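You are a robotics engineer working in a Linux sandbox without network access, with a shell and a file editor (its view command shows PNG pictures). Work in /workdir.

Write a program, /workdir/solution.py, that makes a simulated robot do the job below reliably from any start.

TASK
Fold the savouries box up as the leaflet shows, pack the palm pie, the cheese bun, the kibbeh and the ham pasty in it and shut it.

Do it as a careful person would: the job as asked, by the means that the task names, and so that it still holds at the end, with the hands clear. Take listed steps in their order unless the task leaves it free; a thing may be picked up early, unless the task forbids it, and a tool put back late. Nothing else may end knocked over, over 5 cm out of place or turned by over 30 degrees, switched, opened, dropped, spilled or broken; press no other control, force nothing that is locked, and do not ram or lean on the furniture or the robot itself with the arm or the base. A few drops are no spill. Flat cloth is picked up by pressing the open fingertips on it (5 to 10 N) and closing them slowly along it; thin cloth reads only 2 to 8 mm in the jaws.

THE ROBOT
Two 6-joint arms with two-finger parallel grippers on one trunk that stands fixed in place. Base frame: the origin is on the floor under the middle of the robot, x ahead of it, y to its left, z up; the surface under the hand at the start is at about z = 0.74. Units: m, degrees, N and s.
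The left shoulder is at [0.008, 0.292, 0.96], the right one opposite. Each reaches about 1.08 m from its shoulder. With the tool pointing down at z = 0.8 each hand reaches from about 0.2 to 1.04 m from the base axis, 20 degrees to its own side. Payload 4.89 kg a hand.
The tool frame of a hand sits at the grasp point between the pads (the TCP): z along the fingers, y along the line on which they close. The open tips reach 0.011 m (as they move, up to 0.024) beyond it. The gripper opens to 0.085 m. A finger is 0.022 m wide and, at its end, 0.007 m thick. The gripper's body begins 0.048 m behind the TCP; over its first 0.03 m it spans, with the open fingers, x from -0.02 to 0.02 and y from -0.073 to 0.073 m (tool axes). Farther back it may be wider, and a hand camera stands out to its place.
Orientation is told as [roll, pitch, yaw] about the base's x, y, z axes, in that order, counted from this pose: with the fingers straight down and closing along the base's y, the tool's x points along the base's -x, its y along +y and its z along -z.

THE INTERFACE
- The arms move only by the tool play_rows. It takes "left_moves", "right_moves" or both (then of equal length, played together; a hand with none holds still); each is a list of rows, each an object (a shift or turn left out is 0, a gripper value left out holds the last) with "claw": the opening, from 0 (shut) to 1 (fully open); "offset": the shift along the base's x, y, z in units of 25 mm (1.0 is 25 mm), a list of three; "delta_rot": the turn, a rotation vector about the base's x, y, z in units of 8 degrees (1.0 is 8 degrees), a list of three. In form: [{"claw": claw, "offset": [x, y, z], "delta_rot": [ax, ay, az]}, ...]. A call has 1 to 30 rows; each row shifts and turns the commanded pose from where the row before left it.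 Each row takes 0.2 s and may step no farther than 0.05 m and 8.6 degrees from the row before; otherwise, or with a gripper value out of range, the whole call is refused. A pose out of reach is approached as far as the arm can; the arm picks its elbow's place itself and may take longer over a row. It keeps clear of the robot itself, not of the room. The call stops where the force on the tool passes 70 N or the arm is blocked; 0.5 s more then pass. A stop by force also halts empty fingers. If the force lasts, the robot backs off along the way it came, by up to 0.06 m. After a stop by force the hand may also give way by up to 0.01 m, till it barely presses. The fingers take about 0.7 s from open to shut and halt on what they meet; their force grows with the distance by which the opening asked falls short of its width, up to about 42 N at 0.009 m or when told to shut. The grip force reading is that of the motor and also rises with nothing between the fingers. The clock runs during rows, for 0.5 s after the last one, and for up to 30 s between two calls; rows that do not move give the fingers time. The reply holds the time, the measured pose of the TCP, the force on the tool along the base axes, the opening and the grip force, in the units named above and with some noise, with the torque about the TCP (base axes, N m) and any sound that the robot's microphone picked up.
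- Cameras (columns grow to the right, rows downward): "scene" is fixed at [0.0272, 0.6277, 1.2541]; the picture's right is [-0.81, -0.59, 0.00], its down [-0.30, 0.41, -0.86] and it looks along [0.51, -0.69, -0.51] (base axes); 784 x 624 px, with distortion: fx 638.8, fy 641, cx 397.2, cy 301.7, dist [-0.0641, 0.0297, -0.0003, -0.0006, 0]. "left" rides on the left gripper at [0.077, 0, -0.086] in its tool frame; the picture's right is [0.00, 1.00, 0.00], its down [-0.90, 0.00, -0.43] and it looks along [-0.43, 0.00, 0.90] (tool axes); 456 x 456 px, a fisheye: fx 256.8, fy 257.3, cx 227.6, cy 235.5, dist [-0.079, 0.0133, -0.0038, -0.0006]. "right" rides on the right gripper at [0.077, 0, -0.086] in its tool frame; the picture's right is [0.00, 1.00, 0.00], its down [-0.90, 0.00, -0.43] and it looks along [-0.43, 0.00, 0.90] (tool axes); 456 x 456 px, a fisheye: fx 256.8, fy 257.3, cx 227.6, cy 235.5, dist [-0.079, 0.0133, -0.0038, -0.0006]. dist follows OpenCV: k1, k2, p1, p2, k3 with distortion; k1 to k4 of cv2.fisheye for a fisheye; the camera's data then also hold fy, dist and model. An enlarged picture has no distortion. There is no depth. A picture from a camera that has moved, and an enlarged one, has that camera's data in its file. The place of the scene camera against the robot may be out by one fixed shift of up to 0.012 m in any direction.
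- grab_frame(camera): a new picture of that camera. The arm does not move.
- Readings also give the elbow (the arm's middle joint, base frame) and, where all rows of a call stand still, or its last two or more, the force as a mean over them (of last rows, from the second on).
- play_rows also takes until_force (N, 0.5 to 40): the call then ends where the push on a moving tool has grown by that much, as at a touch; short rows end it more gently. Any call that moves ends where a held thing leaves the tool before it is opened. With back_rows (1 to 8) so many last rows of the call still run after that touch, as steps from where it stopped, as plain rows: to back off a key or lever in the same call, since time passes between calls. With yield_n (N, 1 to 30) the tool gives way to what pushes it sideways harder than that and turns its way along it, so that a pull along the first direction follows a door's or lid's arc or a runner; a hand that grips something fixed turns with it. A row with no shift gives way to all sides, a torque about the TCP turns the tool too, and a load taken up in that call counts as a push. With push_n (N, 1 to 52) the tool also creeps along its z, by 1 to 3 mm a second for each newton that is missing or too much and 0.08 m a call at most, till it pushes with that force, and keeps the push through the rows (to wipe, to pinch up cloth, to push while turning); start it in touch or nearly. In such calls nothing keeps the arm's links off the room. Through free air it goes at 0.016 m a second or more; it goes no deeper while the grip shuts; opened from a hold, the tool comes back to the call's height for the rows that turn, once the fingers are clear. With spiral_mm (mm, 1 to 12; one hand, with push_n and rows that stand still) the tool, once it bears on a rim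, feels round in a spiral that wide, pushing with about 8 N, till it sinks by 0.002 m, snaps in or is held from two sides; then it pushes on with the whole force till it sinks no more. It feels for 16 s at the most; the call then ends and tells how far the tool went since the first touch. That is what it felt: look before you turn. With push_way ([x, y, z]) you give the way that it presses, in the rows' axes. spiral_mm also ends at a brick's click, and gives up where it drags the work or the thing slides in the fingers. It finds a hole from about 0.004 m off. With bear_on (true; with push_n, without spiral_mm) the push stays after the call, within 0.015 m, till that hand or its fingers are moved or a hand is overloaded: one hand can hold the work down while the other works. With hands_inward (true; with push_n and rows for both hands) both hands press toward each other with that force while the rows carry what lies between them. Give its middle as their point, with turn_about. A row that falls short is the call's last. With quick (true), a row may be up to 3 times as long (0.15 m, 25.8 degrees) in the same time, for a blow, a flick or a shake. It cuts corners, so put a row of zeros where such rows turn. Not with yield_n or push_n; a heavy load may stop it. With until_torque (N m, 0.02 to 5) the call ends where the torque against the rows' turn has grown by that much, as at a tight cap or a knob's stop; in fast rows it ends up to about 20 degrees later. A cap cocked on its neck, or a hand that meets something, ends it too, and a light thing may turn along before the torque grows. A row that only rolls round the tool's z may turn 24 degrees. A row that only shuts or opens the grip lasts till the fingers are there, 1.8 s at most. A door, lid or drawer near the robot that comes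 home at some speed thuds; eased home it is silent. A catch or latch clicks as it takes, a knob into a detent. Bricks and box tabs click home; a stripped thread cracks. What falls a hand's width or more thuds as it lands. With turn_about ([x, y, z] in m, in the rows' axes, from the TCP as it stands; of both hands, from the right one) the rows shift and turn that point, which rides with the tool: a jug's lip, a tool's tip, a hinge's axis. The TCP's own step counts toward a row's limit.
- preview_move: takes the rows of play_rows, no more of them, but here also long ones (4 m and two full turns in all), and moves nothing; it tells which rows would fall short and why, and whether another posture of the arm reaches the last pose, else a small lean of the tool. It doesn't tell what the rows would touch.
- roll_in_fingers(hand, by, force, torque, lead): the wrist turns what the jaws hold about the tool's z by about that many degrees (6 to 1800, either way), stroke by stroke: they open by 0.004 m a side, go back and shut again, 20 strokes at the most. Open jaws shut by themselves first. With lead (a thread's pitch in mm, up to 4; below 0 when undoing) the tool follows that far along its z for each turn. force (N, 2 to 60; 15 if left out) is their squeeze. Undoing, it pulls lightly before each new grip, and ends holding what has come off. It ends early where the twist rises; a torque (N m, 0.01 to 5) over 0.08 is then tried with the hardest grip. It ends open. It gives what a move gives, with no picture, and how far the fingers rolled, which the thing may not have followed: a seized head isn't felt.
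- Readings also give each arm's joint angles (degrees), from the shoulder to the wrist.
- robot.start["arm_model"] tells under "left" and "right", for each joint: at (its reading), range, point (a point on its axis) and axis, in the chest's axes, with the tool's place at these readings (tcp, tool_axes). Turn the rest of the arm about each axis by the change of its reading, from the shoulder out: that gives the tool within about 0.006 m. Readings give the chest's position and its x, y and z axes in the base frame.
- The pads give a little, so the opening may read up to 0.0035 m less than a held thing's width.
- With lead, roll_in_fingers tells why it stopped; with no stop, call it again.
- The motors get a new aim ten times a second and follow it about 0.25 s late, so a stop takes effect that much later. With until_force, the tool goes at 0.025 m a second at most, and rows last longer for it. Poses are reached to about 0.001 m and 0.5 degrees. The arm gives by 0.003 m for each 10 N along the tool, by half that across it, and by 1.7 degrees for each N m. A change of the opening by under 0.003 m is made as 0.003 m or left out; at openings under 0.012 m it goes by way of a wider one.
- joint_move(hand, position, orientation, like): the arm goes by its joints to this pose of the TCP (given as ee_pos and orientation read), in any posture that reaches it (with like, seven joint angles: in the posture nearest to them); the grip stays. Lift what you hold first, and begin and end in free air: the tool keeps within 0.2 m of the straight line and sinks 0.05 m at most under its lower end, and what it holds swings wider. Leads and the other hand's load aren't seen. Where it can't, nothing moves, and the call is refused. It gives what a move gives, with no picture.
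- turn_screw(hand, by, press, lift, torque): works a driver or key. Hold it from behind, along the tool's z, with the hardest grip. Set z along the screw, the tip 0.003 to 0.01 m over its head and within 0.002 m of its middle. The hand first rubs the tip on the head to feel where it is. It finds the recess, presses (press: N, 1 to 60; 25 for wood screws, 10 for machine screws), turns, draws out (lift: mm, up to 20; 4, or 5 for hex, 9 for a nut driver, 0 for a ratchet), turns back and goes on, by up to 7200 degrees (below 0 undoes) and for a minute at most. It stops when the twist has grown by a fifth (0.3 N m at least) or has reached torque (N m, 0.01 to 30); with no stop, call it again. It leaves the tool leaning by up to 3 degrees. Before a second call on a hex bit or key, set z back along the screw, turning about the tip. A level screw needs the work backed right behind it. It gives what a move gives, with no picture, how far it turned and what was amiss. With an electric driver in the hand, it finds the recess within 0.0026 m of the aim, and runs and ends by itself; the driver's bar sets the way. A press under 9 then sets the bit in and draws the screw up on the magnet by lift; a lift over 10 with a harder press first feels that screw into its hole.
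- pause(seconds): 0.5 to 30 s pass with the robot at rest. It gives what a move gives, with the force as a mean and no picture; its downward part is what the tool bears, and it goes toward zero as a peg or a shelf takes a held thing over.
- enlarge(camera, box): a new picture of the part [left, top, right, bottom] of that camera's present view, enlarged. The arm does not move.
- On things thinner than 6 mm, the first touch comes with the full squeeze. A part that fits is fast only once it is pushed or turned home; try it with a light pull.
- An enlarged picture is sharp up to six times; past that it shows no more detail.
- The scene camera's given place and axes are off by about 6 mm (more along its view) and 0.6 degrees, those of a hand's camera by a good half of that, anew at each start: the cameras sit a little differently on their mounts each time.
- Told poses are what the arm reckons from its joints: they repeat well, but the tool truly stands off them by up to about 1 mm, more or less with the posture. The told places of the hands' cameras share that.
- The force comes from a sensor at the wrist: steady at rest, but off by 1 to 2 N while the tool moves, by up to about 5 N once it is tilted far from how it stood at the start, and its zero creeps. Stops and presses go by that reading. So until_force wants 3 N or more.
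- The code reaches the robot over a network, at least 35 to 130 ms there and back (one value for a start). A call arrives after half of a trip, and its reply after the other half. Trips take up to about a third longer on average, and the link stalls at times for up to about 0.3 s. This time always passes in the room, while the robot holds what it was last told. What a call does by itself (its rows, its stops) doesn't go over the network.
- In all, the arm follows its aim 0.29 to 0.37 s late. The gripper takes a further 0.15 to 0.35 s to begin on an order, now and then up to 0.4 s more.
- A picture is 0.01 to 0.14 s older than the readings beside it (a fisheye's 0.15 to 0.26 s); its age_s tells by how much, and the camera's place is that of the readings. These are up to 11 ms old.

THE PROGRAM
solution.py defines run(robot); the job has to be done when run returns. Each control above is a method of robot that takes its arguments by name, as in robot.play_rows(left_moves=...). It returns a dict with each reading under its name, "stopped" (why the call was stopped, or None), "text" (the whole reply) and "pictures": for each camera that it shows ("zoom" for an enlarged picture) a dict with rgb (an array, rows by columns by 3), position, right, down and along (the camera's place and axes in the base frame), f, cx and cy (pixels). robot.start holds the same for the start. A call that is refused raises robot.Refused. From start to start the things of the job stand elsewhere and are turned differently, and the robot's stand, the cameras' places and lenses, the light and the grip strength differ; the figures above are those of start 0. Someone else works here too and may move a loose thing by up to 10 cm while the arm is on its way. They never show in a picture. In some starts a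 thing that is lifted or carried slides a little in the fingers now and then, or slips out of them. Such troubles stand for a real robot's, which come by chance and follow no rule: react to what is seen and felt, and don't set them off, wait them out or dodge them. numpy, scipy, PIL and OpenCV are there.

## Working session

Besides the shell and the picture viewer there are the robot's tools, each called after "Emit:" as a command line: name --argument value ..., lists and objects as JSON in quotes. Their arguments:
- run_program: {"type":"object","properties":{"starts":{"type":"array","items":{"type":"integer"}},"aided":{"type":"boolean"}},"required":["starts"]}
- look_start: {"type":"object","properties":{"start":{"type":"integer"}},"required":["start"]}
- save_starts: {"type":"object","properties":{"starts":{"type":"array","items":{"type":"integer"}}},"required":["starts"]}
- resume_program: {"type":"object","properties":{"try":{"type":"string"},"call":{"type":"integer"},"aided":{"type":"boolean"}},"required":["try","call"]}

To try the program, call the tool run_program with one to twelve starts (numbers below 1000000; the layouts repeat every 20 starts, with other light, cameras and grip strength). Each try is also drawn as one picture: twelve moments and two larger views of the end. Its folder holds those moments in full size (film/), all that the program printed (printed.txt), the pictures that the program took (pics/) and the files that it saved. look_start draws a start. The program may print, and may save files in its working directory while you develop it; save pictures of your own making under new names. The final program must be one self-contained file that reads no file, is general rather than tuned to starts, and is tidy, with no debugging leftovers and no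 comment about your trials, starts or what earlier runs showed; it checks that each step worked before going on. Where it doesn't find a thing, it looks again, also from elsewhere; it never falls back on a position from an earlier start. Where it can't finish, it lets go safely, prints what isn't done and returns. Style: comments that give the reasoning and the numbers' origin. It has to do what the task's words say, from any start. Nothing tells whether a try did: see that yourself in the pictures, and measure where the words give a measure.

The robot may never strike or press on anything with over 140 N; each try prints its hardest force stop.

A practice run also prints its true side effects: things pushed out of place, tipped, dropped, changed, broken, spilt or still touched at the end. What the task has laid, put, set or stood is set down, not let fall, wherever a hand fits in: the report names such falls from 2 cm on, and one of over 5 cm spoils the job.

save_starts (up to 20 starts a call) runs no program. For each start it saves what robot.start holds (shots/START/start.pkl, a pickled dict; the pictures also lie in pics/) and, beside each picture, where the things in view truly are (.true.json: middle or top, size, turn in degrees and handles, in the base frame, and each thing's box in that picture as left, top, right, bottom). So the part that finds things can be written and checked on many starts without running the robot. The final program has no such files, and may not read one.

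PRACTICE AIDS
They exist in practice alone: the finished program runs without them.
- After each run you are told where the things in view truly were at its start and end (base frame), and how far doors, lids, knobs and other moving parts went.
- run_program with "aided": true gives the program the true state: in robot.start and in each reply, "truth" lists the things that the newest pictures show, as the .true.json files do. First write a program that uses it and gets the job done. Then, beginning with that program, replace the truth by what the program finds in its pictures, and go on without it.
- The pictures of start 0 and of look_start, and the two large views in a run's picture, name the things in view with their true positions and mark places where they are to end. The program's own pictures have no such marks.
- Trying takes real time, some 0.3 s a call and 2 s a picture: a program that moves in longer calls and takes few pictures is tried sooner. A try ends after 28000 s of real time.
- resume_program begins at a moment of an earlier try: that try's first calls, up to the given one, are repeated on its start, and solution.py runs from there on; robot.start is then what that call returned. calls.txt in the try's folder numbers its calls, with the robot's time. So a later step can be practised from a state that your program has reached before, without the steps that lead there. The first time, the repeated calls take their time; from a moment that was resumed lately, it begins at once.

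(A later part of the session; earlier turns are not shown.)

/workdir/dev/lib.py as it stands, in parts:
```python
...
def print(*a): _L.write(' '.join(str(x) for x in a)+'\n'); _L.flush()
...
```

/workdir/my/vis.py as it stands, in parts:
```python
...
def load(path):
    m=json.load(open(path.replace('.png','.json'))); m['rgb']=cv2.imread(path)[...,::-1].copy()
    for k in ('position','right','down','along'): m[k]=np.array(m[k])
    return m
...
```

```bash
cd /workdir && cat dev/steps.py
```

```text
def up(g,h,z=110):
    p,R=g.cmd[h]; return dict(p=V(p[0],p[1],max(p[2],740+z)))
def hold(g,h,p,away,lean,other=None,press=42,side=V(0,0,0)):
    R=tool(away,away,lean); p=V(*p,3)
    g.go({h:[up(g,h),g.at(p+Z*85,R,0),g.at(p+Z*15,R,0),g.at(p+Z*5,R,0),g.at(p-Z*press*0.35,R,0,step=7)],**(other or {})})
    trim(g,h,side+Z*press)
def trim(g,h,want):
    g.go({h:[dict(d=(g.F(h)-want)*V(0.3,0.3,0.35))]})
def release(g,h):
    p,R=g.meas(h); return [dict(p=p+Z*2,step=8),dict(p=V(p[0],p[1],850))]
def over(g,hinge,out,L,cam,z=75):
    return g.at(V(*hinge,z)+out*(L+8),tool(cam,out,6),47,out)
def lift(g,h,holder,name,hinge,out,L,cam,top=30):
    R=tool(cam,out,6); H=V(*hinge,0)
    A=lambda r,z,**k:g.at(H+out*r+Z*z,R,47,out,**k)
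    g.go({h:[up(g,h),A(L+8,75),A(L+8,12),A(L+8,4),A(L+7,-0.7,n=2),A(L-8,-0.7,step=5)],holder:[dict(d=out*2.0)]})
    g.mini(name+' edge',h,out); print('     hold F',g.F(holder).round(1))
    p=g.pt(h,out); N=g.F(h)@out; r0=(p-H)@out; sq=(r0-(L-8))*14.5/max(N,5); z0=p[2]
    arc=[A(r0-L+(L-sq-min(1.5,a/6))*cs(a)[0],z0+(L-sq*0.8)*cs(a)[1]+min(1.5,a*0.35)) for a in np.arange(0,top+0.1,2.5)]
    g.go({h:arc}); g.mini(name+' lifted',h,out)
    assert g.F(h)@out>5
    return r0-L
def fold(g,h,holder,name,hinge,out,L,cam,peak,top=30,back=True):
    dr=lift(g,h,holder,name,hinge,out,L,cam,top)
    R=tool(cam,out,6); H=V(*hinge,0)+out*dr
    A=lambda r,z,**k:g.at(H+out*r+Z*z,R,47,out,**k)
    def face(a):
        c,s=cs(a)
        if a<84: return A(L*c+1.5*s-np.interp(a,[10,45,75],[4,3,0])-(np.interp(a,[10,84],[7,10]))*0.1,1.5+L*s-np.interp(a,[10,84],[7,10]))
        return A((L-9)*c+1.5*s,1.5+(L-9)*s-1.5*c)
    c,s=cs(top)
    w=[A(L*c+8,L*s+1,n=2),A(L+5,L*s*0.6),A(L+5,2.5,n=2),A(L,2.5)]+[face(a) for a in list(np.arange(10,45,5))+list(np.arange(45,peak-3,9))+[peak]]
    g.go({h:w,holder:[{}]*8+[dict(d=-out*2.0,n=8)]}); g.mini(name+' peak',h,out)
    if back:
        rest=0.62*(peak-15)
        g.go({h:[face(a) for a in np.arange(peak-15,rest-25,-15)]+[dict(d=Z*30)]}); g.mini(name+' rest')
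def ear(g,h,sx,sy,cam,lam=8):
    R=tool(cam,X*sx,lam); M=rv(np.cross(Z,X*sx),lam); O=V(81.6*sx,78.4*sy,1.5)
    A=lambda a,b,z,w,**k:g.at(O+M@V(-a*sx,b*sy,z),R,w,-X*sx,**k)
    z=20; W=50
    g.go({h:[up(g,h),A(-36,36,80,W),A(-36,36,z+10,W),A(-36,36,z,W),A(10,32,z,W,step=10),A(22,20,z,W,step=10),A(24,0,z,W,step=10),A(24,-24,z,W,step=10)]})
    g.mini('ear swept',h,-X*sx)
    w=12
    g.go({h:[A(w-1.5,-26,z,w,n=4),{},{}]}); g.mini('ear pinched',h,-X*sx)
    g.go({h:[A(24,-24,z,W,n=4),A(24,-24,z+50,W,step=20)]}); g.mini('ear rest')
def chain(t1,t2,t3,r=52.5):
    u=lambda a:V(*cs(a))
    return V(0,1.5)+53*u(t1)+6.9*u(t1+t2)+r*u(t1+t2+t3)
def front_raise(g,h,holder,cam):
    out=-Y; dr=lift(g,h,holder,'IW',(0,-138),out,56,cam,45)
    R=tool(cam,out,6); H=V(0,-81.6,0)+out*(dr+1)
    A=lambda r,z,**k:g.at(H+out*r+Z*z,R,47,out,**k)
    def face(t1,t2,below,N):
        a=t1+t2; c,s=cs(a)
        if a<90:
            r,z=chain(t1,t2*0.4,t2*0.6); return A(r+1.5*s-0.1*below-0.4*N,z-1.5*c-below)
        r,z=chain(t1,t2*0.4,t2*0.6,52.5-below); return A(r+1.5*s-0.4*N,z-1.5*c)
    L=112.4
    g.go({h:[A(56.4+56*0.707+9,40,n=2),A(L+3,24),A(L+5,2.5,n=2),A(L,2.5)]+[face(0,a,np.interp(a,[10,50],[7,13]),np.interp(a,[10,50],[10,4])) for a in range(10,56,5)],holder:[{}]*8+[dict(d=-out*2.0,n=8)]}); g.mini('a',h,out)
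    g.go({h:[face(a,55-a*0.1,13,3) for a in range(4,21,4)]}); g.mini('b',h,out)
    g.go({h:[face(a,55-a*0.2,13,3) for a in range(25,46,5)]}); g.mini('c',h,out)
    g.go({h:[face(a,55-a*0.25,13+(a-45)*0.2,2) for a in range(52,95,7)]}); g.mini('d',h,out)
    top_crease(g,h,cam)
def top_crease(g,h,cam):
    out=-Y; R=tool(cam,out,6); H=V(0,-81.6,0); u=lambda a:V(*cs(a))
    def T(t1,t2,t3,r,N=0,**k):
        n=u(t1+t2+t3+90); q=chain(t1,t2,t3,r)-n*(1.5-0.4*N); return g.at(H+out*q[0]+Z*q[1],R,47,out,**k)
    g.go({h:[T(75,3,25,30,step=10),T(75,3,25,10,step=10),T(85,5,25,9),T(95,6,28,9),T(103,8,30,9,3),T(109,12,34,9,8),{}]}); g.mini('t1',h,out)
    g.go({h:[T(109,22,36,10,10),T(109,32,36,12,10),T(109,42,36,14,9),{}]}); g.mini('t2',h,out)
    g.go({h:[T(109,52,34,16,8),T(109,62,32,18,7),T(109,70,30,20,6),{}]}); g.mini('t3',h,out); g.snap((0,-80,40),110)
    g.go({h:[T(100,55,25,20),T(85,45,20,20),T(70,35,18,20),T(55,25,15,20),T(40,25,15,20),dict(d=Z*70)]}); g.mini('rest',h,out)
def front_roll(g,h,cam):
    out=-Y; H=V(0,-81.6,0); u=lambda a:V(*cs(a))
    def A(r,z,lean=20,w=30,fing=-out,**k): return g.at(H+out*r+Z*z,tool(cam,out,lean),w,fing,**k)
    def C(t1,t2,t3,r,lean=20,w=37,**k):
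        c,s=cs(t1+t2+t3); n=V(-s,c); q=chain(t1,t2,t3,r)-1.5*n; cl,sl=cs(lean)
        P=np.array([(0,0),(7,0),(14,6)])@np.array([(-cl,sl),(sl,cl)])
        wt=np.exp((P@n-(P@n).max())/1.0); p=wt@P/wt.sum()
        return A(*(q-p),lean,w,**k)
    def S(t3,s,r,**k):
        po=V(2,54.5-s); pi=chain(90,90,t3,r)+1.5*u(90+t3); d=pi-po
        return A(*po,np.degrees(np.arctan2(d[1],-d[0])),np.hypot(*d),out,**k)
    def D(t1,t2,t3,s,r,**k):
        po=V(0,1.5)+(53-s)*u(t1)+1.5*u(t1-90); pi=chain(t1,t2,t3,r)+1.5*u(t1+t2+t3-90); d=pi-po
        return A(*po,np.degrees(np.arctan2(d[1],-d[0])),np.hypot(*d),out,**k)
    def K(y,z,lam,sq=0,**k):
        c,s=cs(lam); return A(-y,z,-lam,(y+1.5)*c+(54.5-z)*s-sq,-out,**k)
    g.go({h:[A(85,120,35,38,out),A(75,40,35,38,out),A(50,43,35,38,out,step=8),D(70,45,25,2,30,step=6),D(80,58,25,6,30,n=2),D(87,75,25,10,30,n=2),{}]}); g.mini('r1',h,out)
    g.go({h:[S(20,14,31,n=2),S(32,19,32,n=2),K(31.3,32.2,2,n=2),K(26.7,28,7,n=2),K(22.2,25.2,10,n=2),{}]}); g.mini('r2',h,-out); print(g.r[h+'_finger_force'])
    g.go({h:[K(19.5,25.3,8.5,n=2),K(16.8,25.5,7,n=2),K(14.7,26,5,n=2),K(12.7,26.3,3.5,n=2),{},{}]}); g.mini('r3',h,-out); print(g.r[h+'_finger_force'])
    g.go({h:[K(10,26.8,1.5,n=2),K(8,27,0,n=2),{},{},{}]}); g.mini('r4',h,-out); print(g.r[h+'_finger_force'])
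    g.go({h:[A(-3.3,27,0,2,None,n=4),{},{}]}); g.mini('r5',h,out); print(g.r[h+'_finger_force'])
    g.go({h:[A(-3.3,27,0,13,None,n=4),{},{}]}); g.mini('r6',h,out)
    g.go({h:[A(-3.3,27,0,30,None,n=3),A(0,27,0,70,None,n=3),A(0,90,0,70,None,step=20)]}); g.mini('r7',h,out)
def nudge(g,h,sx,y,cam):
    R=tool(cam)
    g.go({h:[up(g,h),g.at((130*sx,y,100),R,0),g.at((130*sx,y,38),R,0),g.at((97*sx,y,38),R,0,step=12),{},g.at((125*sx,y,38),R,0,step=12),g.at((125*sx,y,100),R,0)]}); g.mini('nudge')
def brace(g,h,cam,press=8):
    R=tool(cam)
    def P(t,dz=0,**k):
        c,s=cs(t); x=81.6+47.2*c-48*s; return g.at((0,78.4,1.5+47.2*s+48*c+dz),R,min(85,2*(x-7)),**k)
    g.go({h:[dict(d=Z*20,step=8),dict(d=Z*80)]}); g.sync([h]); g.go({h:[P(73,40),P(73,8),P(73,0,step=4),P(75,-2),P(78,-2),P(81,-2),P(84,-2),P(87,-2),P(90,-3),P(92,-press,n=3),{}]}); g.mini('brace',h)
def lid_raise(g,h,cam,top=92):
    out=Y; R=tool(cam,out,6); H=V(0,81.6,0); W=85; L=207.9
    A=lambda r,z,**k:g.at(H+out*r+Z*z,R,W,out,**k)
    g.go({h:[up(g,h),A(L+42,75),A(L+42,4),A(L+10,4,step=8),A(L+8,-0.5,n=2),A(L-5,-0.5,step=5)]}); g.mini('lid edge',h,out)
    p=g.pt(h,out); N=g.F(h)@out; r0=(p-H)@out; sq=(r0-(L-5))*8/max(N,4); z0=p[2]
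    def P(a):
        c,s=cs(a); q=sq*np.interp(a,[15,40],[1,0]); return A(r0-L+(L-q)*c+1.5*s,z0+(L-q)*s-np.interp(a,[0,10,30,90],[0,0,3,12]))
    g.go({h:[P(a) for a in np.arange(1,20,1.5)]}); g.mini('lid a',h,out)
    g.go({h:[P(a) for a in np.arange(22,50,3)]}); g.mini('lid b',h,out)
    g.go({h:[P(a) for a in np.arange(52,top+0.1,5)]+[{}]}); g.mini('lid c',h,out)
    g.go({h:[P(a) for a in np.arange(85,24,-6)]+[dict(d=Y*20),dict(d=Z*90)]}); g.mini('lid rest',h,out)
def shut(g,F,B):
    def E(y,z,lam,**k): c,s=cs(lam); return g.at((0,y-11*c,z-11*s),tool(-Y,-Y,lam),70,**k)
    g.go({F:[up(g,F),E(-92,110,30),E(-90,45,30),E(-83.5,42,30,step=4),{}]}); g.mini('hold',F)
    def S(t,dy=0,zr=40,ex=0,**k):
        c,s=cs(t); lam=90-t+np.degrees(np.arcsin((1.5*(1-c)+(54.7-zr)*s)/85))-ex
        return g.at((0,83.1+dy,zr),tool(-X,Y,lam),85,Y,**k)
    g.go({B:[S(48,170,120),S(48,150),S(48,100,step=12),S(48,30,step=8),{}]}); g.look('scene'); g.mini('s0',B,Y)
    g.go({B:[S(48,1,step=6),{}]}); g.mini('s1',B,Y)
    for t in (58,66):
        g.go({B:[S(t,1,n=4),{}]}); g.mini(t,B,Y)
        if g.F(B)[2]>18: return
    g.go({F:[E(-110,45,30,step=8),E(-112,85,0),E(-104,85,0),{}]}); g.mini('F out',F)
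    g.go({F:[E(-85,68,0,step=5),E(-70,60,0,step=4),E(-70,53,0,step=4),{}]}); g.mini('tuck',F); g.snap((0,0,60),140)
    g.go({B:[S(72,1,n=4),S(77,1,n=4),{}]}); g.mini(77,B,Y)
    g.go({B:[S(77,5,n=2),{}]}); g.mini('rear off',B,Y)
    g.go({F:[E(-70,59,0,step=4),E(-82,62,5,step=4),E(-90,110,10,step=15)]}); g.mini('F off',F)
    g.go({B:[S(86,5,n=4),{}]}); g.mini(86,B,Y)
    g.go({F:[E(-45,90,10),E(-45,61,10,step=4),{}]}); g.mini('F press',F)
    g.go({B:[dict(d=V(0,10,5),step=5),dict(d=V(0,60,90))]}); g.mini('B off',F)
    g.go({F:[E(-45,58,10,step=3),{}]}); g.mini('F press',F)
    g.go({F:[dict(d=Z*16,step=4),dict(d=V(0,-60,90))]}); g.mini('F off',F)
    g.go({F:[{}]*25}); g.mini('5 s',F)
def refold(g,h,name,hinge,out,L,cam,peak,dwell,r=None):
    R=tool(cam,out,6); H=V(*hinge,0); r=r or L-9
    A=lambda r,z,**k:g.at(H+out*r+Z*z,R,47,out,**k)
    def face(a,dz=0,**k):
        c,s=cs(a); return A(r*c+1.5*s,1.5+r*s-1.5*c+dz,**k)
    g.go({h:[up(g,h,70),face(70,50),face(70)]+[face(a) for a in np.arange(80,171,10)]+[face(peak,n=3)]+[{}]*dwell}); g.mini(name+' peak',h,out)
    g.go({h:[face(a) for a in np.arange(165,60,-15)]+[dict(d=Z*30)]}); g.mini(name+' rest'); print('   ',g.ang(name))
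def back_wall(g,B,dwell=10):
    def T(y,z,lean=0,**k): return g.at((0,y+11,z),tool(Y,Y,lean),40,**k)
    g.go({B:[up(g,B,170),T(310,170),T(325,40),T(275,45,step=10)]+[T(81.6+203*cs(a)[0],203*cs(a)[1]-25) for a in range(30,79,6)]}); g.look('scene'); g.mini('A',B)
    g.go({B:[T(122,140,15,step=10),T(124,90,22,step=10),T(128,25,22,step=10),{}]}); g.mini('B',B)
    g.go({B:[T(100,25,22,step=6),T(88,32,18,step=4),T(81,38,15,step=3)]+[{}]*dwell}); g.mini('C',B)
    g.go({B:[T(95,35,18,step=5),T(170,50,18,step=12),T(240,70,10,step=15),T(260,170)]}); g.mini('D',B)
```

```bash
cd /workdir && for f in e9 e11 e13 e14 e21 e22 e24; do echo "## $f"; cat dev/$f.py; done; cat dev/mk.sh; cat my/vis.py my/lay.py; ls runs
```

```text
## e9
def run(robot):
    g=Rig(robot); g.look('scene'); g.fix(); F,B='right','left'
    hold(g,F,(0,-45),-Y,22,{B:[over(g,(-81.6,35),-X,53.4,Y)]}); g.mini('hold',F)
    fold(g,B,F,'LS',(-81.6,35),-X,53.4,Y,160); g.fix()
    fold(g,B,F,'RS',(81.6,35),X,53.4,Y,154); g.fix()
    g.look('scene')
    ear(g,B,1,1,Y); ear(g,B,-1,1,Y); g.fix()
    g.go({F:release(g,F)+[g.at((-100,-130,110),tool(-Y),50)]})
    hold(g,B,(0,20),Y,30); g.mini('hold',B); g.look('scene'); g.fix()
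    ear(g,F,-1,-1,-Y); ear(g,F,1,-1,-Y)
    g.go({F:[g.at((0,-220,110),tool(-Y),47)]})
    g.snap(); g.look('scene'); g.mini('end')
## e11
def run(robot):
    g=Rig(robot); g.sc=g.look('scene'); g.fix(); F,B='right','left'
    top_crease(g,F,X)
    if g.ang('wall top')<20: return
    nudge(g,F,-1,-30,-Y); nudge(g,F,1,-30,-Y)
    g.go({F:[g.at((0,-200,130),tool(X),47)]})
    brace(g,B,Y,10); g.look('scene'); g.fix()
    if min(g.ang('left side'),g.ang('right side'))>85:
        front_roll(g,F,X)
        g.go({F:[g.at((0,-200,130),tool(X),47)]})
    g.snap(); g.look('scene'); g.mini('end')
## e13
def run(robot):
    g=Rig(robot); g.sc=g.look('scene'); g.fix(); F,B='right','left'
    g.mini('start',F)
    g.go({F:[dict(d=-Z*6,n=4),{},{}]}); g.mini('slide',F); print(g.r[F+'_finger_force'])
    if g.ang('wall top')<85:
        g.go({F:[dict(d=-Z*6,n=4),{},{}]}); g.mini('slide',F); print(g.r[F+'_finger_force'])
    if g.ang('wall top')<85:
        g.go({B:[dict(d=Z*20,step=8),dict(d=Z*80)]}); g.sync([B]); g.mini('unbraced',F)
        R=tool(-X,-X,30)
        g.go({B:[g.at((-110,40,140),R,0),g.at((-90,-77,120),R,0),g.at((-55,-77,68),R,0),g.at((-55,-77,56,),R,0,step=4),{}]}); g.mini('p1',B)
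        g.go({B:[g.at((-55,-77,50,),R,0,step=3),{}]}); g.mini('p2',B)
        g.go({F:[dict(w=11,n=4),{},{}]}); g.mini('loose',F)
        g.go({B:[g.at((-55,-77,44,),R,0,step=3),{}]}); g.mini('p3',B)
        g.go({B:[g.at((-55,-77,70,),R,0,step=10),g.at((-110,-40,140),R,0)]}); g.mini('off',B)
    g.go({F:[dict(w=30,n=3),dict(w=70,n=3),dict(d=Z*90,step=20)]}); g.mini('open',F)
    g.go({F:[g.at((0,-200,130),tool(X),47)]})
    g.snap(); g.look('scene'); g.mini('end')
## e14
def run(robot):
    g=Rig(robot); g.sc=g.look('scene'); g.fix(); F,B='right','left'
    g.go({B:[g.at((-60,120,150),tool(Y),47),over(g,(-77,240),-X,48,Y)]})
    hold(g,F,(0,165),-Y,22); g.mini('hold',F); g.look('scene'); g.fix()
    fold(g,B,F,'LW',(-77,240),-X,48,Y,165); g.look('scene'); g.fix(); g.mini('')
    fold(g,B,F,'RW',(77,240),X,48,Y,165); g.look('scene'); g.fix(); g.mini('')
    g.go({B:[up(g,B),over(g,(0,288),Y,45,X,110)]})
    fold(g,B,F,'FL',(0,288),Y,45,X,178); g.look('scene'); g.fix(); g.mini('')
    g.snap((0,150,30),200); g.look('scene'); g.mini('end')
## e21
def run(robot):
    g=Rig(robot); g.sc=g.look('scene'); g.fix(); F,B='right','left'
    refold(g,B,'right lid wing',(77,240),X,48,Y,180,15)
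    refold(g,B,'left lid wing',(-77,240),-X,48,Y,180,15)
    g.go({B:[up(g,B),over(g,(0,288),Y,45,-X,110)]})
    fold(g,B,F,'FL',(0,288),Y,45,-X,100); g.look('scene'); g.fix(); g.mini('')
    g.go({F:release(g,F),B:[up(g,B,130)]}); g.sync([F])
    hold(g,F,(0,0),-Y,15,press=35); g.mini('hold',F); g.look('scene'); g.fix()
    lid_raise(g,B,-X)
    back_wall(g,B)
    g.go({F:release(g,F)}); g.sync([F]); g.look('scene'); g.fix(); g.mini('free')
    shut(g,F,B)
    g.snap((0,0,60),140); g.look('scene'); g.mini('end',B)
## e22
def run(robot):
    g=Rig(robot); g.sc=g.look('scene'); g.fix(); F,B='right','left'
    R=tool(-X,Y,6)
    def P(a): c,s=cs(a); return g.at((0,81.6+208*c+1.5*s,2+208*s-np.interp(a,[0,10,30,90],[0,0,3,12])),R,85,Y)
    g.go({B:[P(a) for a in range(54,79,6)]+[{}]}); g.mini('lid c',B,Y)
    g.go({B:[P(a) for a in np.arange(70,24,-9)]+[dict(d=Y*30),dict(d=Z*100)]}); g.mini('lid rest',B,Y)
    back_wall(g,B)
    g.go({F:release(g,F)}); g.sync([F]); g.look('scene'); g.fix(); g.mini('free')
    shut(g,F,B)
    g.snap((0,0,60),140); g.look('scene'); g.mini('end',B)
## e24
def run(robot):
    g=Rig(robot); g.look('scene'); g.look('right'); g.c=V(0,0,740); g.B=np.eye(3); h='right'
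    for n,sq in (('palm pie',4),('cheese bun',4),('kibbeh',2),('ham pasty',6)):
        t=g.T[n]; W=t['size'][1]*1000; c=np.array(t['centre'])*1000; a=(t['yaw']+90)%180-90
        R=Rz(a)@R0; P=lambda z,w,**k:g.at((c[0],c[1],z),R,w,**k)
        g.go({h:[up(g,h,150),P(150,W+16),P(60,W+16),P(9,W+16,step=15),{},{}]})
        if n=='palm pie': g.look('right')
        out=[]
        def rd(k): out.append(f"{k}:{g.r[h+'_gripper_width']*1000-W:.1f}/{g.r[h+'_finger_force']:.1f}")
        rd(16)
        for d in np.arange(2,-sq-0.1,-1):
            g.go({h:[dict(w=W+d+3.5)]}); g.go({h:[dict(w=W+d),{},{}]}); rd(f'{d:.0f}')
            if g.r[h+'_finger_force']>9: break
        f0=robot.pause(seconds=0.5)[h+'_force'][2]
        g.go({h:[dict(d=Z*30,step=10)]}); r=robot.pause(seconds=0.5); g.look('right'); rd('up')
        print(n,W,' '.join(out),'dFz',round(r[h+'_force'][2]-f0,2),'z',g.T[n]['centre'][2],g.T[n]['size'])
        g.go({h:[dict(d=-Z*29,step=10),dict(w=W+16),{},{},{},dict(d=Z*100)]})
#!/bin/sh
cat /workdir/dev/lib.py /workdir/dev/steps.py /workdir/dev/$1.py > /workdir/solution.py; python3 -m py_compile /workdir/solution.py
import json,numpy as np,cv2,glob,os
def load(path):
    m=json.load(open(path.replace('.png','.json'))); m['rgb']=cv2.imread(path)[...,::-1].copy()
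    for k in ('position','right','down','along'): m[k]=np.array(m[k])
    return m
def project(m,P):
    d=P-m['position']; x,y,z=d@m['right'],d@m['down'],d@m['along']
    k=m.get('dist'); fy=m.get('fy',m['f'])
    if m.get('model')=='fisheye':
        r=np.hypot(x,y)+1e-12; t=np.arctan2(r,z); t2=t*t
        s=t*(1+t2*(k[0]+t2*(k[1]+t2*(k[2]+t2*k[3]))))/r; u,v=x*s,y*s
    else:
        u,v=x/z,y/z
        if k is not None:
            r2=u*u+v*v; g=1+r2*(k[0]+r2*(k[1]+r2*k[4]))
            u,v=u*g+2*k[2]*u*v+k[3]*(r2+2*u*u),v*g+k[2]*(r2+2*v*v)+2*k[3]*u*v
    return np.stack([m['f']*u+m['cx'],fy*v+m['cy']],-1)
def rect(m,c,yaw,xr,yr,res=0.0005,z=0.743):
    a=np.radians(yaw); X,Y=np.meshgrid(np.arange(xr[0],xr[1],res),np.arange(yr[1],yr[0],-res))
    P=np.stack([c[0]+X*np.cos(a)-Y*np.sin(a),c[1]+X*np.sin(a)+Y*np.cos(a),X*0+z],-1)
    uv=project(m,P).astype(np.float32)
    return cv2.remap(m['rgb'],uv[...,0],uv[...,1],cv2.INTER_CUBIC)
def last(): return sorted(glob.glob('/workdir/runs/*'),key=lambda p:int(os.path.basename(p).split('_')[0]))[-1]
import json,glob,numpy as np,cv2,pickle
def things(k):
    T={}
    for f in sorted(glob.glob(f'/workdir/shots/{k}/pics/*.true.json')):
        d=json.load(open(f))
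        for t in (d if isinstance(d,list) else d.get('things',d)): T[t['name']]=t
    return T
half=[(76,-193.5),(79,-141),(82.5,-135),(82.5,-82),(85,-82),(85,-137),(123,-137),(133,-117),(135,-78),(135,78),(133,117),(123,137),(85,137),(85,82),(82.5,82),(82.5,135),(77,135),(77,140),(92,145),(110,163),(125,188),(125,262),(77,282),(77,288),(73,288),(63,333)]
OUT=np.array(half+[(-x,y) for x,y in half[::-1]])
def R(a): a=np.radians(a); return np.array([[np.cos(a),-np.sin(a)],[np.sin(a),np.cos(a)]])
if __name__=='__main__':
    ims=[]; names=set()
    for k in range(20):
        T=things(k); im=np.full((400,380,3),255,np.uint8); names|={n for n in T if not n.startswith('savouries box ')}
        px=lambda P:np.int32(np.stack([190-(P[...,1]-100)*0.28,380-P[...,0]*0.3],-1))
        for v in range(-500,801,100): cv2.line(im,tuple(map(int,px(np.array([0,v])))),tuple(map(int,px(np.array([1200,v])))),(225,)*3 if v else (150,)*3)
        for v in range(0,1201,100): cv2.line(im,tuple(map(int,px(np.array([v,-600])))),tuple(map(int,px(np.array([v,800])))),(225,)*3 if v%500 else (150,)*3)
        b=T['savouries box']; cv2.polylines(im,[px(OUT@R(b['yaw']).T+np.array(b['centre'][:2])*1000)],True,(0,0,0))
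        for n,t in T.items():
            if 'size' in t and n not in('savouries box','savouries box inside'):
                s=np.array(t['size'][:2])*500; cv2.polylines(im,[px((np.array([(1,1),(1,-1),(-1,-1),(-1,1)])*s)@R(t['yaw']).T+np.array(t['centre'][:2])*1000)],True,(200,0,0) if 'leaf' in n else (0,0,220))
        for y in (420,-420): cv2.circle(im,tuple(map(int,px(np.array([60,y])))),int(280*.29),(0,160,0))
        cv2.putText(im,f"{k} ({b['centre'][0]:.2f},{b['centre'][1]:.2f}) {b['yaw']:.0f}",(4,14),0,0.5,(0,0,0)); ims.append(im)
    cv2.imwrite('/workdir/my/lay.png',np.vstack([np.hstack(ims[i:i+5]) for i in range(0,20,5)])); print(names)
002_start2
003_start1
004_start1
005_start1
006_start1
007_start1
008_start1
009_start1
010_start1
011_start1
012_start1
013_start1
014_start1
015_start1
016_start1
017_start9
018_start1
019_start13
020_start13
021_start13
022_start13
023_start13
024_start13
025_start13
026_start13
027_start13
028_start13
029_start13
030_start13
031_start13
032_start13
033_start13
034_start13
035_start13
036_start13
037_start13
038_start13
039_start13
040_start13
041_start19
041_start4
042_start13
042_start24
```

View /workdir/my/lay.png

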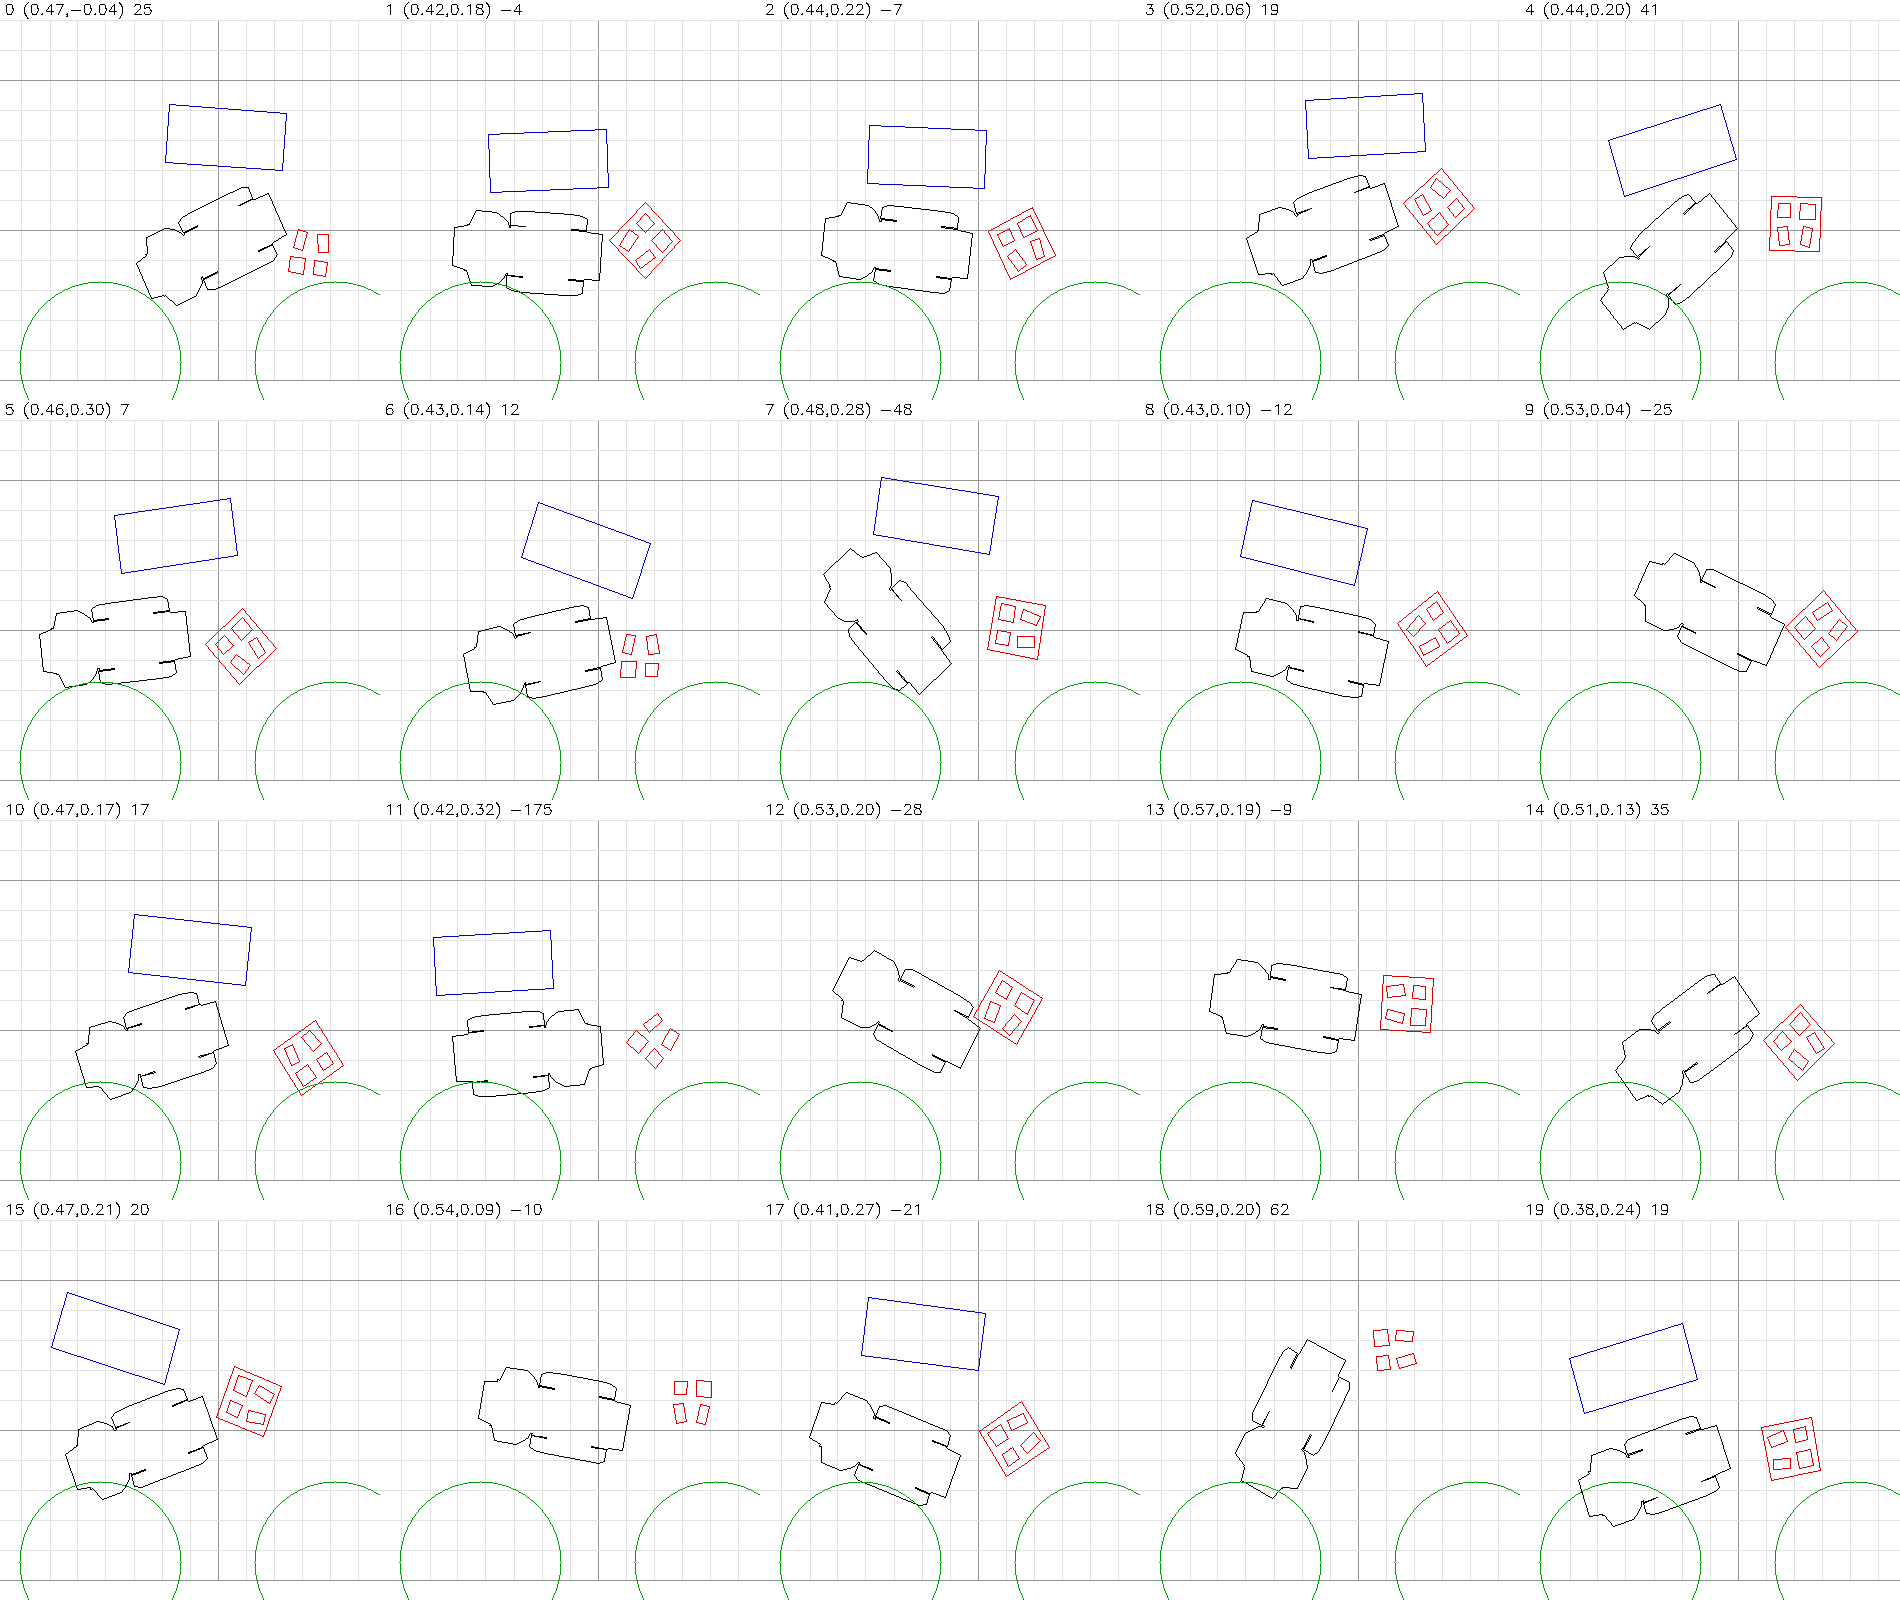

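View /workdir/my/scenes.png

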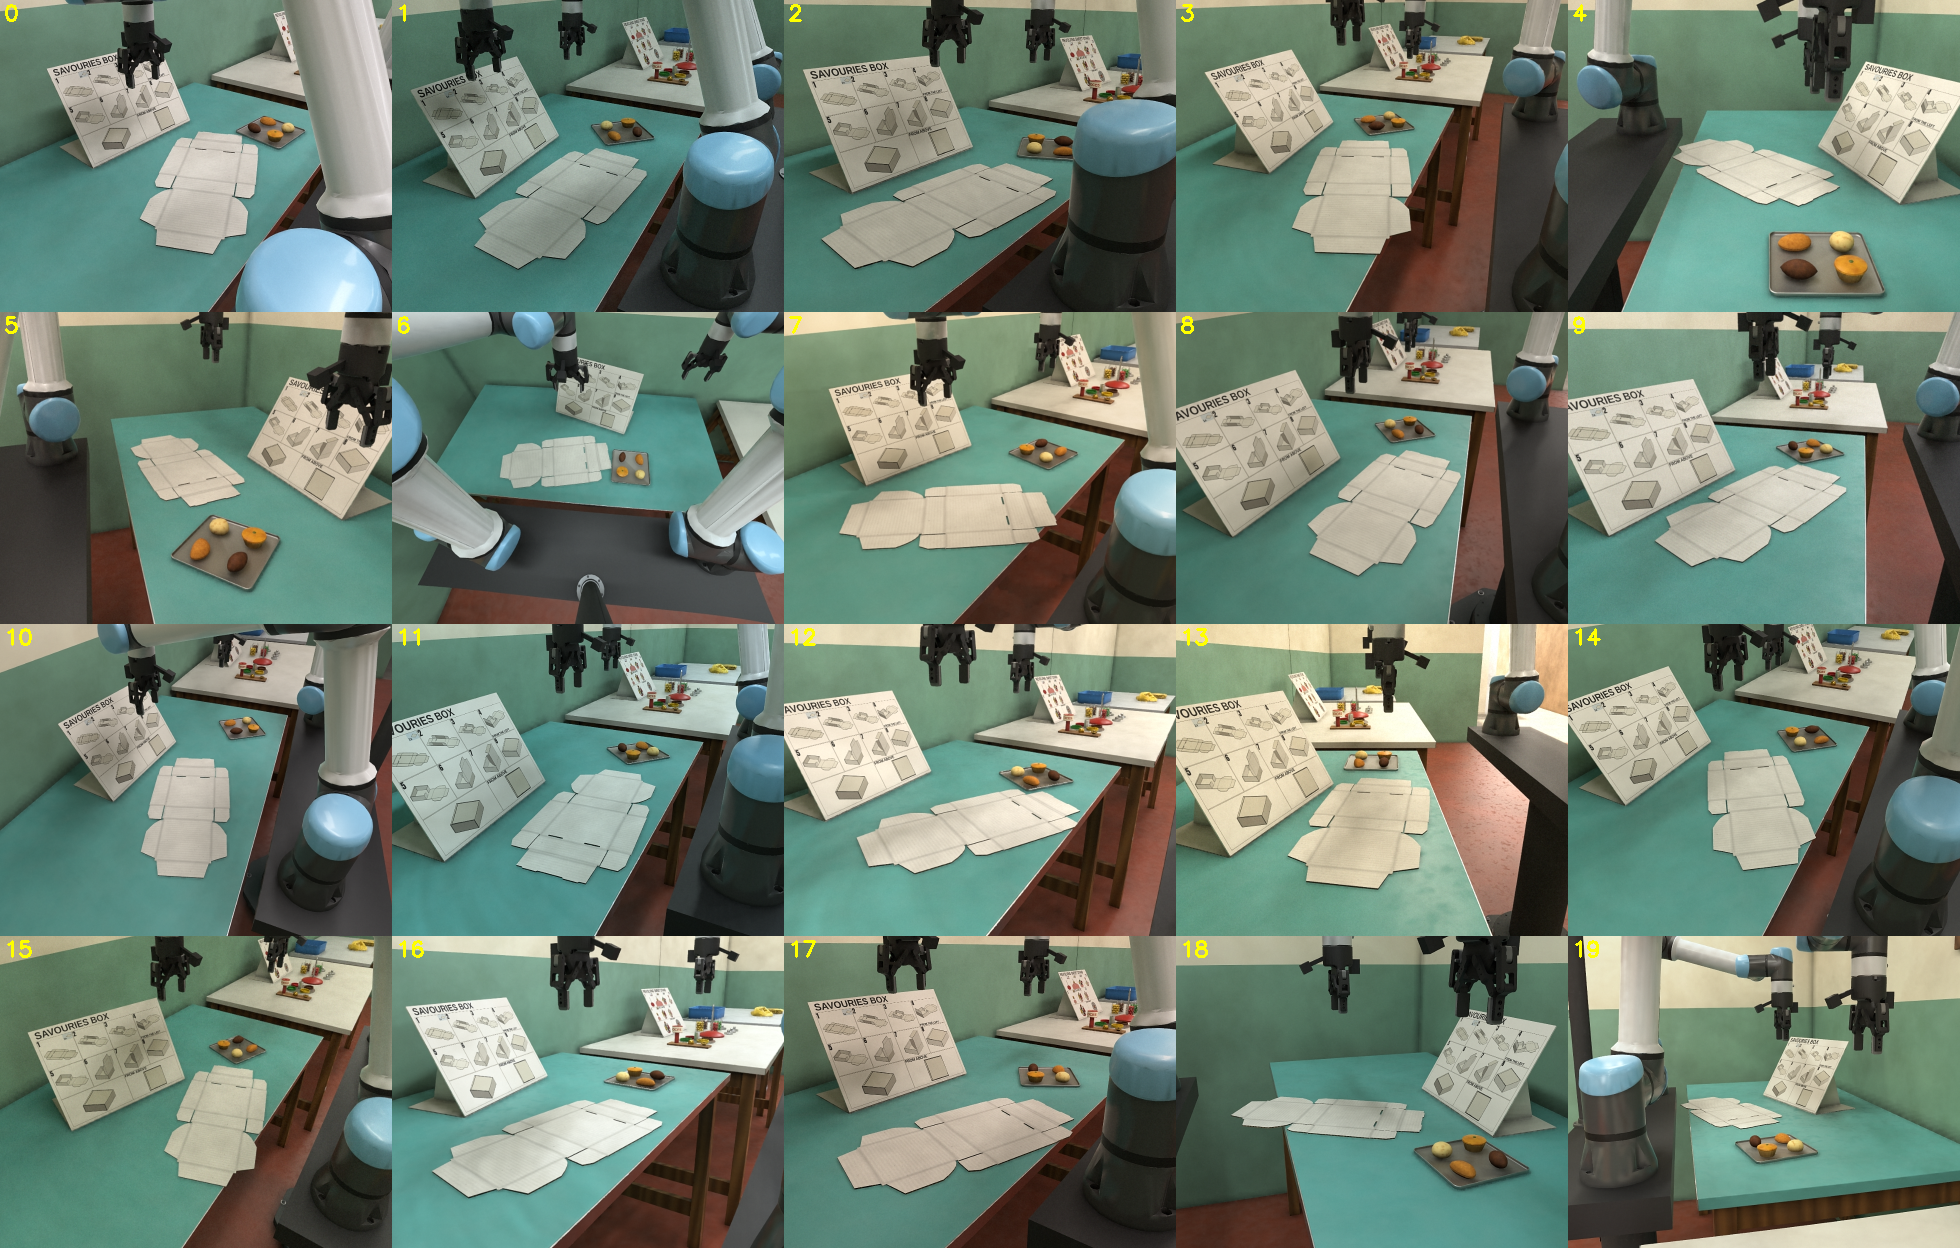

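```bash
cd /workdir && cat > my/hands.py <<'E'
import cv2,glob,numpy as np
ims=[]
for k in (0,3,4,7,11,13,18,19):
    for h in ('left','right'):
        f=glob.glob(f'shots/{k}/pics/*_{h}.png')[0]; im=cv2.imread(f); cv2.putText(im,f'{k}{h[0]}',(4,24),0,0.8,(0,255,255),2); ims.append(im)
cv2.imwrite('my/sheet.png',np.vstack([np.hstack(ims[i:i+4]) for i in range(0,16,4)]))
E
python3 my/hands.py; ls shots/13 shots/13/pics; python3 -c "
import json
d=json.load(open('/workdir/shots/13/pics/000_scene.true.json'))
for t in (d if isinstance(d,list) else d['things']): print(t)
"; cat my/sheet.py
```

```text
shots/13:
pics
start.pkl

shots/13/pics:
000_left.json
000_left.png
000_left.true.json
000_right.json
000_right.png
000_right.true.json
000_scene.json
000_scene.png
000_scene.true.json
{'name': 'savouries box', 'centre': [0.572, 0.192, 0.741], 'size': [0.163, 0.163, 0.003], 'yaw': -9.0, 'tilt': 0, 'foot_top_z': [0.74, 0.743], 'box': [317, 334, 469, 396]}
{'name': 'palm pie', 'centre': [0.542, -0.215, 0.758], 'size': [0.054, 0.053, 0.028], 'yaw': -3.0, 'tilt': 0, 'foot_top_z': [0.744, 0.772], 'box': [402, 253, 432, 272]}
{'name': 'savouries box inside', 'top': [0.572, 0.193, 0.743], 'size': [0.136, 0.126], 'yaw': -9.0}
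{'name': 'cheese bun', 'centre': [0.625, -0.219, 0.758], 'size': [0.045, 0.045, 0.029], 'yaw': -3.0, 'tilt': 0, 'foot_top_z': [0.744, 0.773], 'box': [358, 253, 383, 272]}
{'name': 'kibbeh', 'centre': [0.546, -0.131, 0.758], 'size': [0.062, 0.033, 0.029], 'yaw': 77.0, 'tilt': 0, 'foot_top_z': [0.744, 0.773], 'box': [406, 266, 426, 286]}
{'name': 'ham pasty', 'centre': [0.629, -0.135, 0.755], 'size': [0.062, 0.037, 0.023], 'yaw': 97.0, 'tilt': 0, 'foot_top_z': [0.744, 0.767], 'box': [355, 269, 377, 288]}
{'name': 'savouries box front wall', 'centre': [0.555, 0.085, 0.741], 'moves': 'turns', 'axis': [-0.99, 0.16, 0.0], 'pivot': [0.559, 0.111, 0.741], 'now': -0.0, 'shut_open': [90.0, 0.0], 'box': [350, 320, 472, 342]}
{'name': 'savouries box wall top', 'centre': [0.55, 0.055, 0.741], 'moves': 'turns', 'axis': [-0.99, 0.16, 0.0], 'pivot': [0.551, 0.059, 0.741], 'now': -0.0, 'shut_open': [90.0, 0.0], 'box': [361, 319, 470, 326]}
{'name': 'savouries box left side', 'centre': [0.465, 0.209, 0.741], 'moves': 'turns', 'axis': [0.16, 0.99, 0.0], 'pivot': [0.492, 0.204, 0.741], 'now': -0.0, 'shut_open': [90.0, 0.0], 'box': [458, 341, 508, 397]}
{'name': 'savouries box left front ear', 'centre': [0.448, 0.102, 0.741], 'handles': [[0.455, 0.078, 0.741]], 'moves': 'turns', 'axis': [-0.99, 0.16, 0.0], 'pivot': [0.452, 0.131, 0.741], 'now': -0.0, 'shut_open': [90.0, 0.0], 'box': [471, 326, 507, 344]}
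{'name': 'savouries box inner wall', 'centre': [0.546, 0.026, 0.741], 'handles': [[0.543, 0.008, 0.741]], 'moves': 'turns', 'axis': [-0.99, 0.16, 0.0], 'pivot': [0.55, 0.052, 0.741], 'now': -0.0, 'shut_open': [90.0, 0.0], 'box': [362, 308, 470, 325]}
{'name': 'savouries box right side', 'centre': [0.679, 0.174, 0.741], 'moves': 'turns', 'axis': [-0.16, -0.99, 0.0], 'pivot': [0.653, 0.179, 0.741], 'now': -0.0, 'shut_open': [90.0, 0.0], 'box': [275, 332, 349, 384]}
{'name': 'savouries box right front ear', 'centre': [0.662, 0.068, 0.741], 'handles': [[0.654, 0.047, 0.741]], 'moves': 'turns', 'axis': [-0.99, 0.16, 0.0], 'pivot': [0.667, 0.097, 0.741], 'now': -0.0, 'shut_open': [90.0, 0.0], 'box': [314, 318, 357, 335]}
{'name': 'savouries box back wall', 'centre': [0.589, 0.298, 0.741], 'moves': 'turns', 'axis': [0.99, -0.16, 0.0], 'pivot': [0.585, 0.272, 0.741], 'now': -0.0, 'shut_open': [90.0, 0.0], 'box': [304, 384, 458, 418]}
{'name': 'savouries box left back ear', 'centre': [0.482, 0.315, 0.741], 'handles': [[0.496, 0.335, 0.741]], 'moves': 'turns', 'axis': [0.99, -0.16, 0.0], 'pivot': [0.477, 0.286, 0.741], 'now': 0.0, 'shut_open': [90.0, 0.0], 'box': [456, 392, 503, 423]}
{'name': 'small baking tray', 'centre': [0.586, -0.175, 0.744], 'size': [0.18, 0.18, 0.008], 'yaw': -3.0, 'tilt': 0, 'foot_top_z': [0.74, 0.748], 'box': [335, 260, 445, 295]}
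import sys,glob,cv2,numpy as np
sys.path.insert(0,'/workdir/my'); from vis import last
d=sys.argv[2] if len(sys.argv)>2 else last(); pat=sys.argv[1] if len(sys.argv)>1 else 'zoom'
F=sorted(glob.glob(f'{d}/pics/*{pat}*.png')); n=len(F); c=2 if n<=4 else 3; W=1200//c
ims=[cv2.imread(f) for f in F]; H=int(W*ims[0].shape[0]/ims[0].shape[1])
ims=[cv2.putText(cv2.resize(i,(W,H),interpolation=cv2.INTER_AREA),f.split('/')[-1][:-4],(4,16),0,0.5,(0,255,255),1) for i,f in zip(ims,F)]
while len(ims)%c: ims.append(ims[0]*0)
cv2.imwrite('/workdir/my/sheet.png',np.vstack([np.hstack(ims[i:i+c]) for i in range(0,len(ims),c)]))
```

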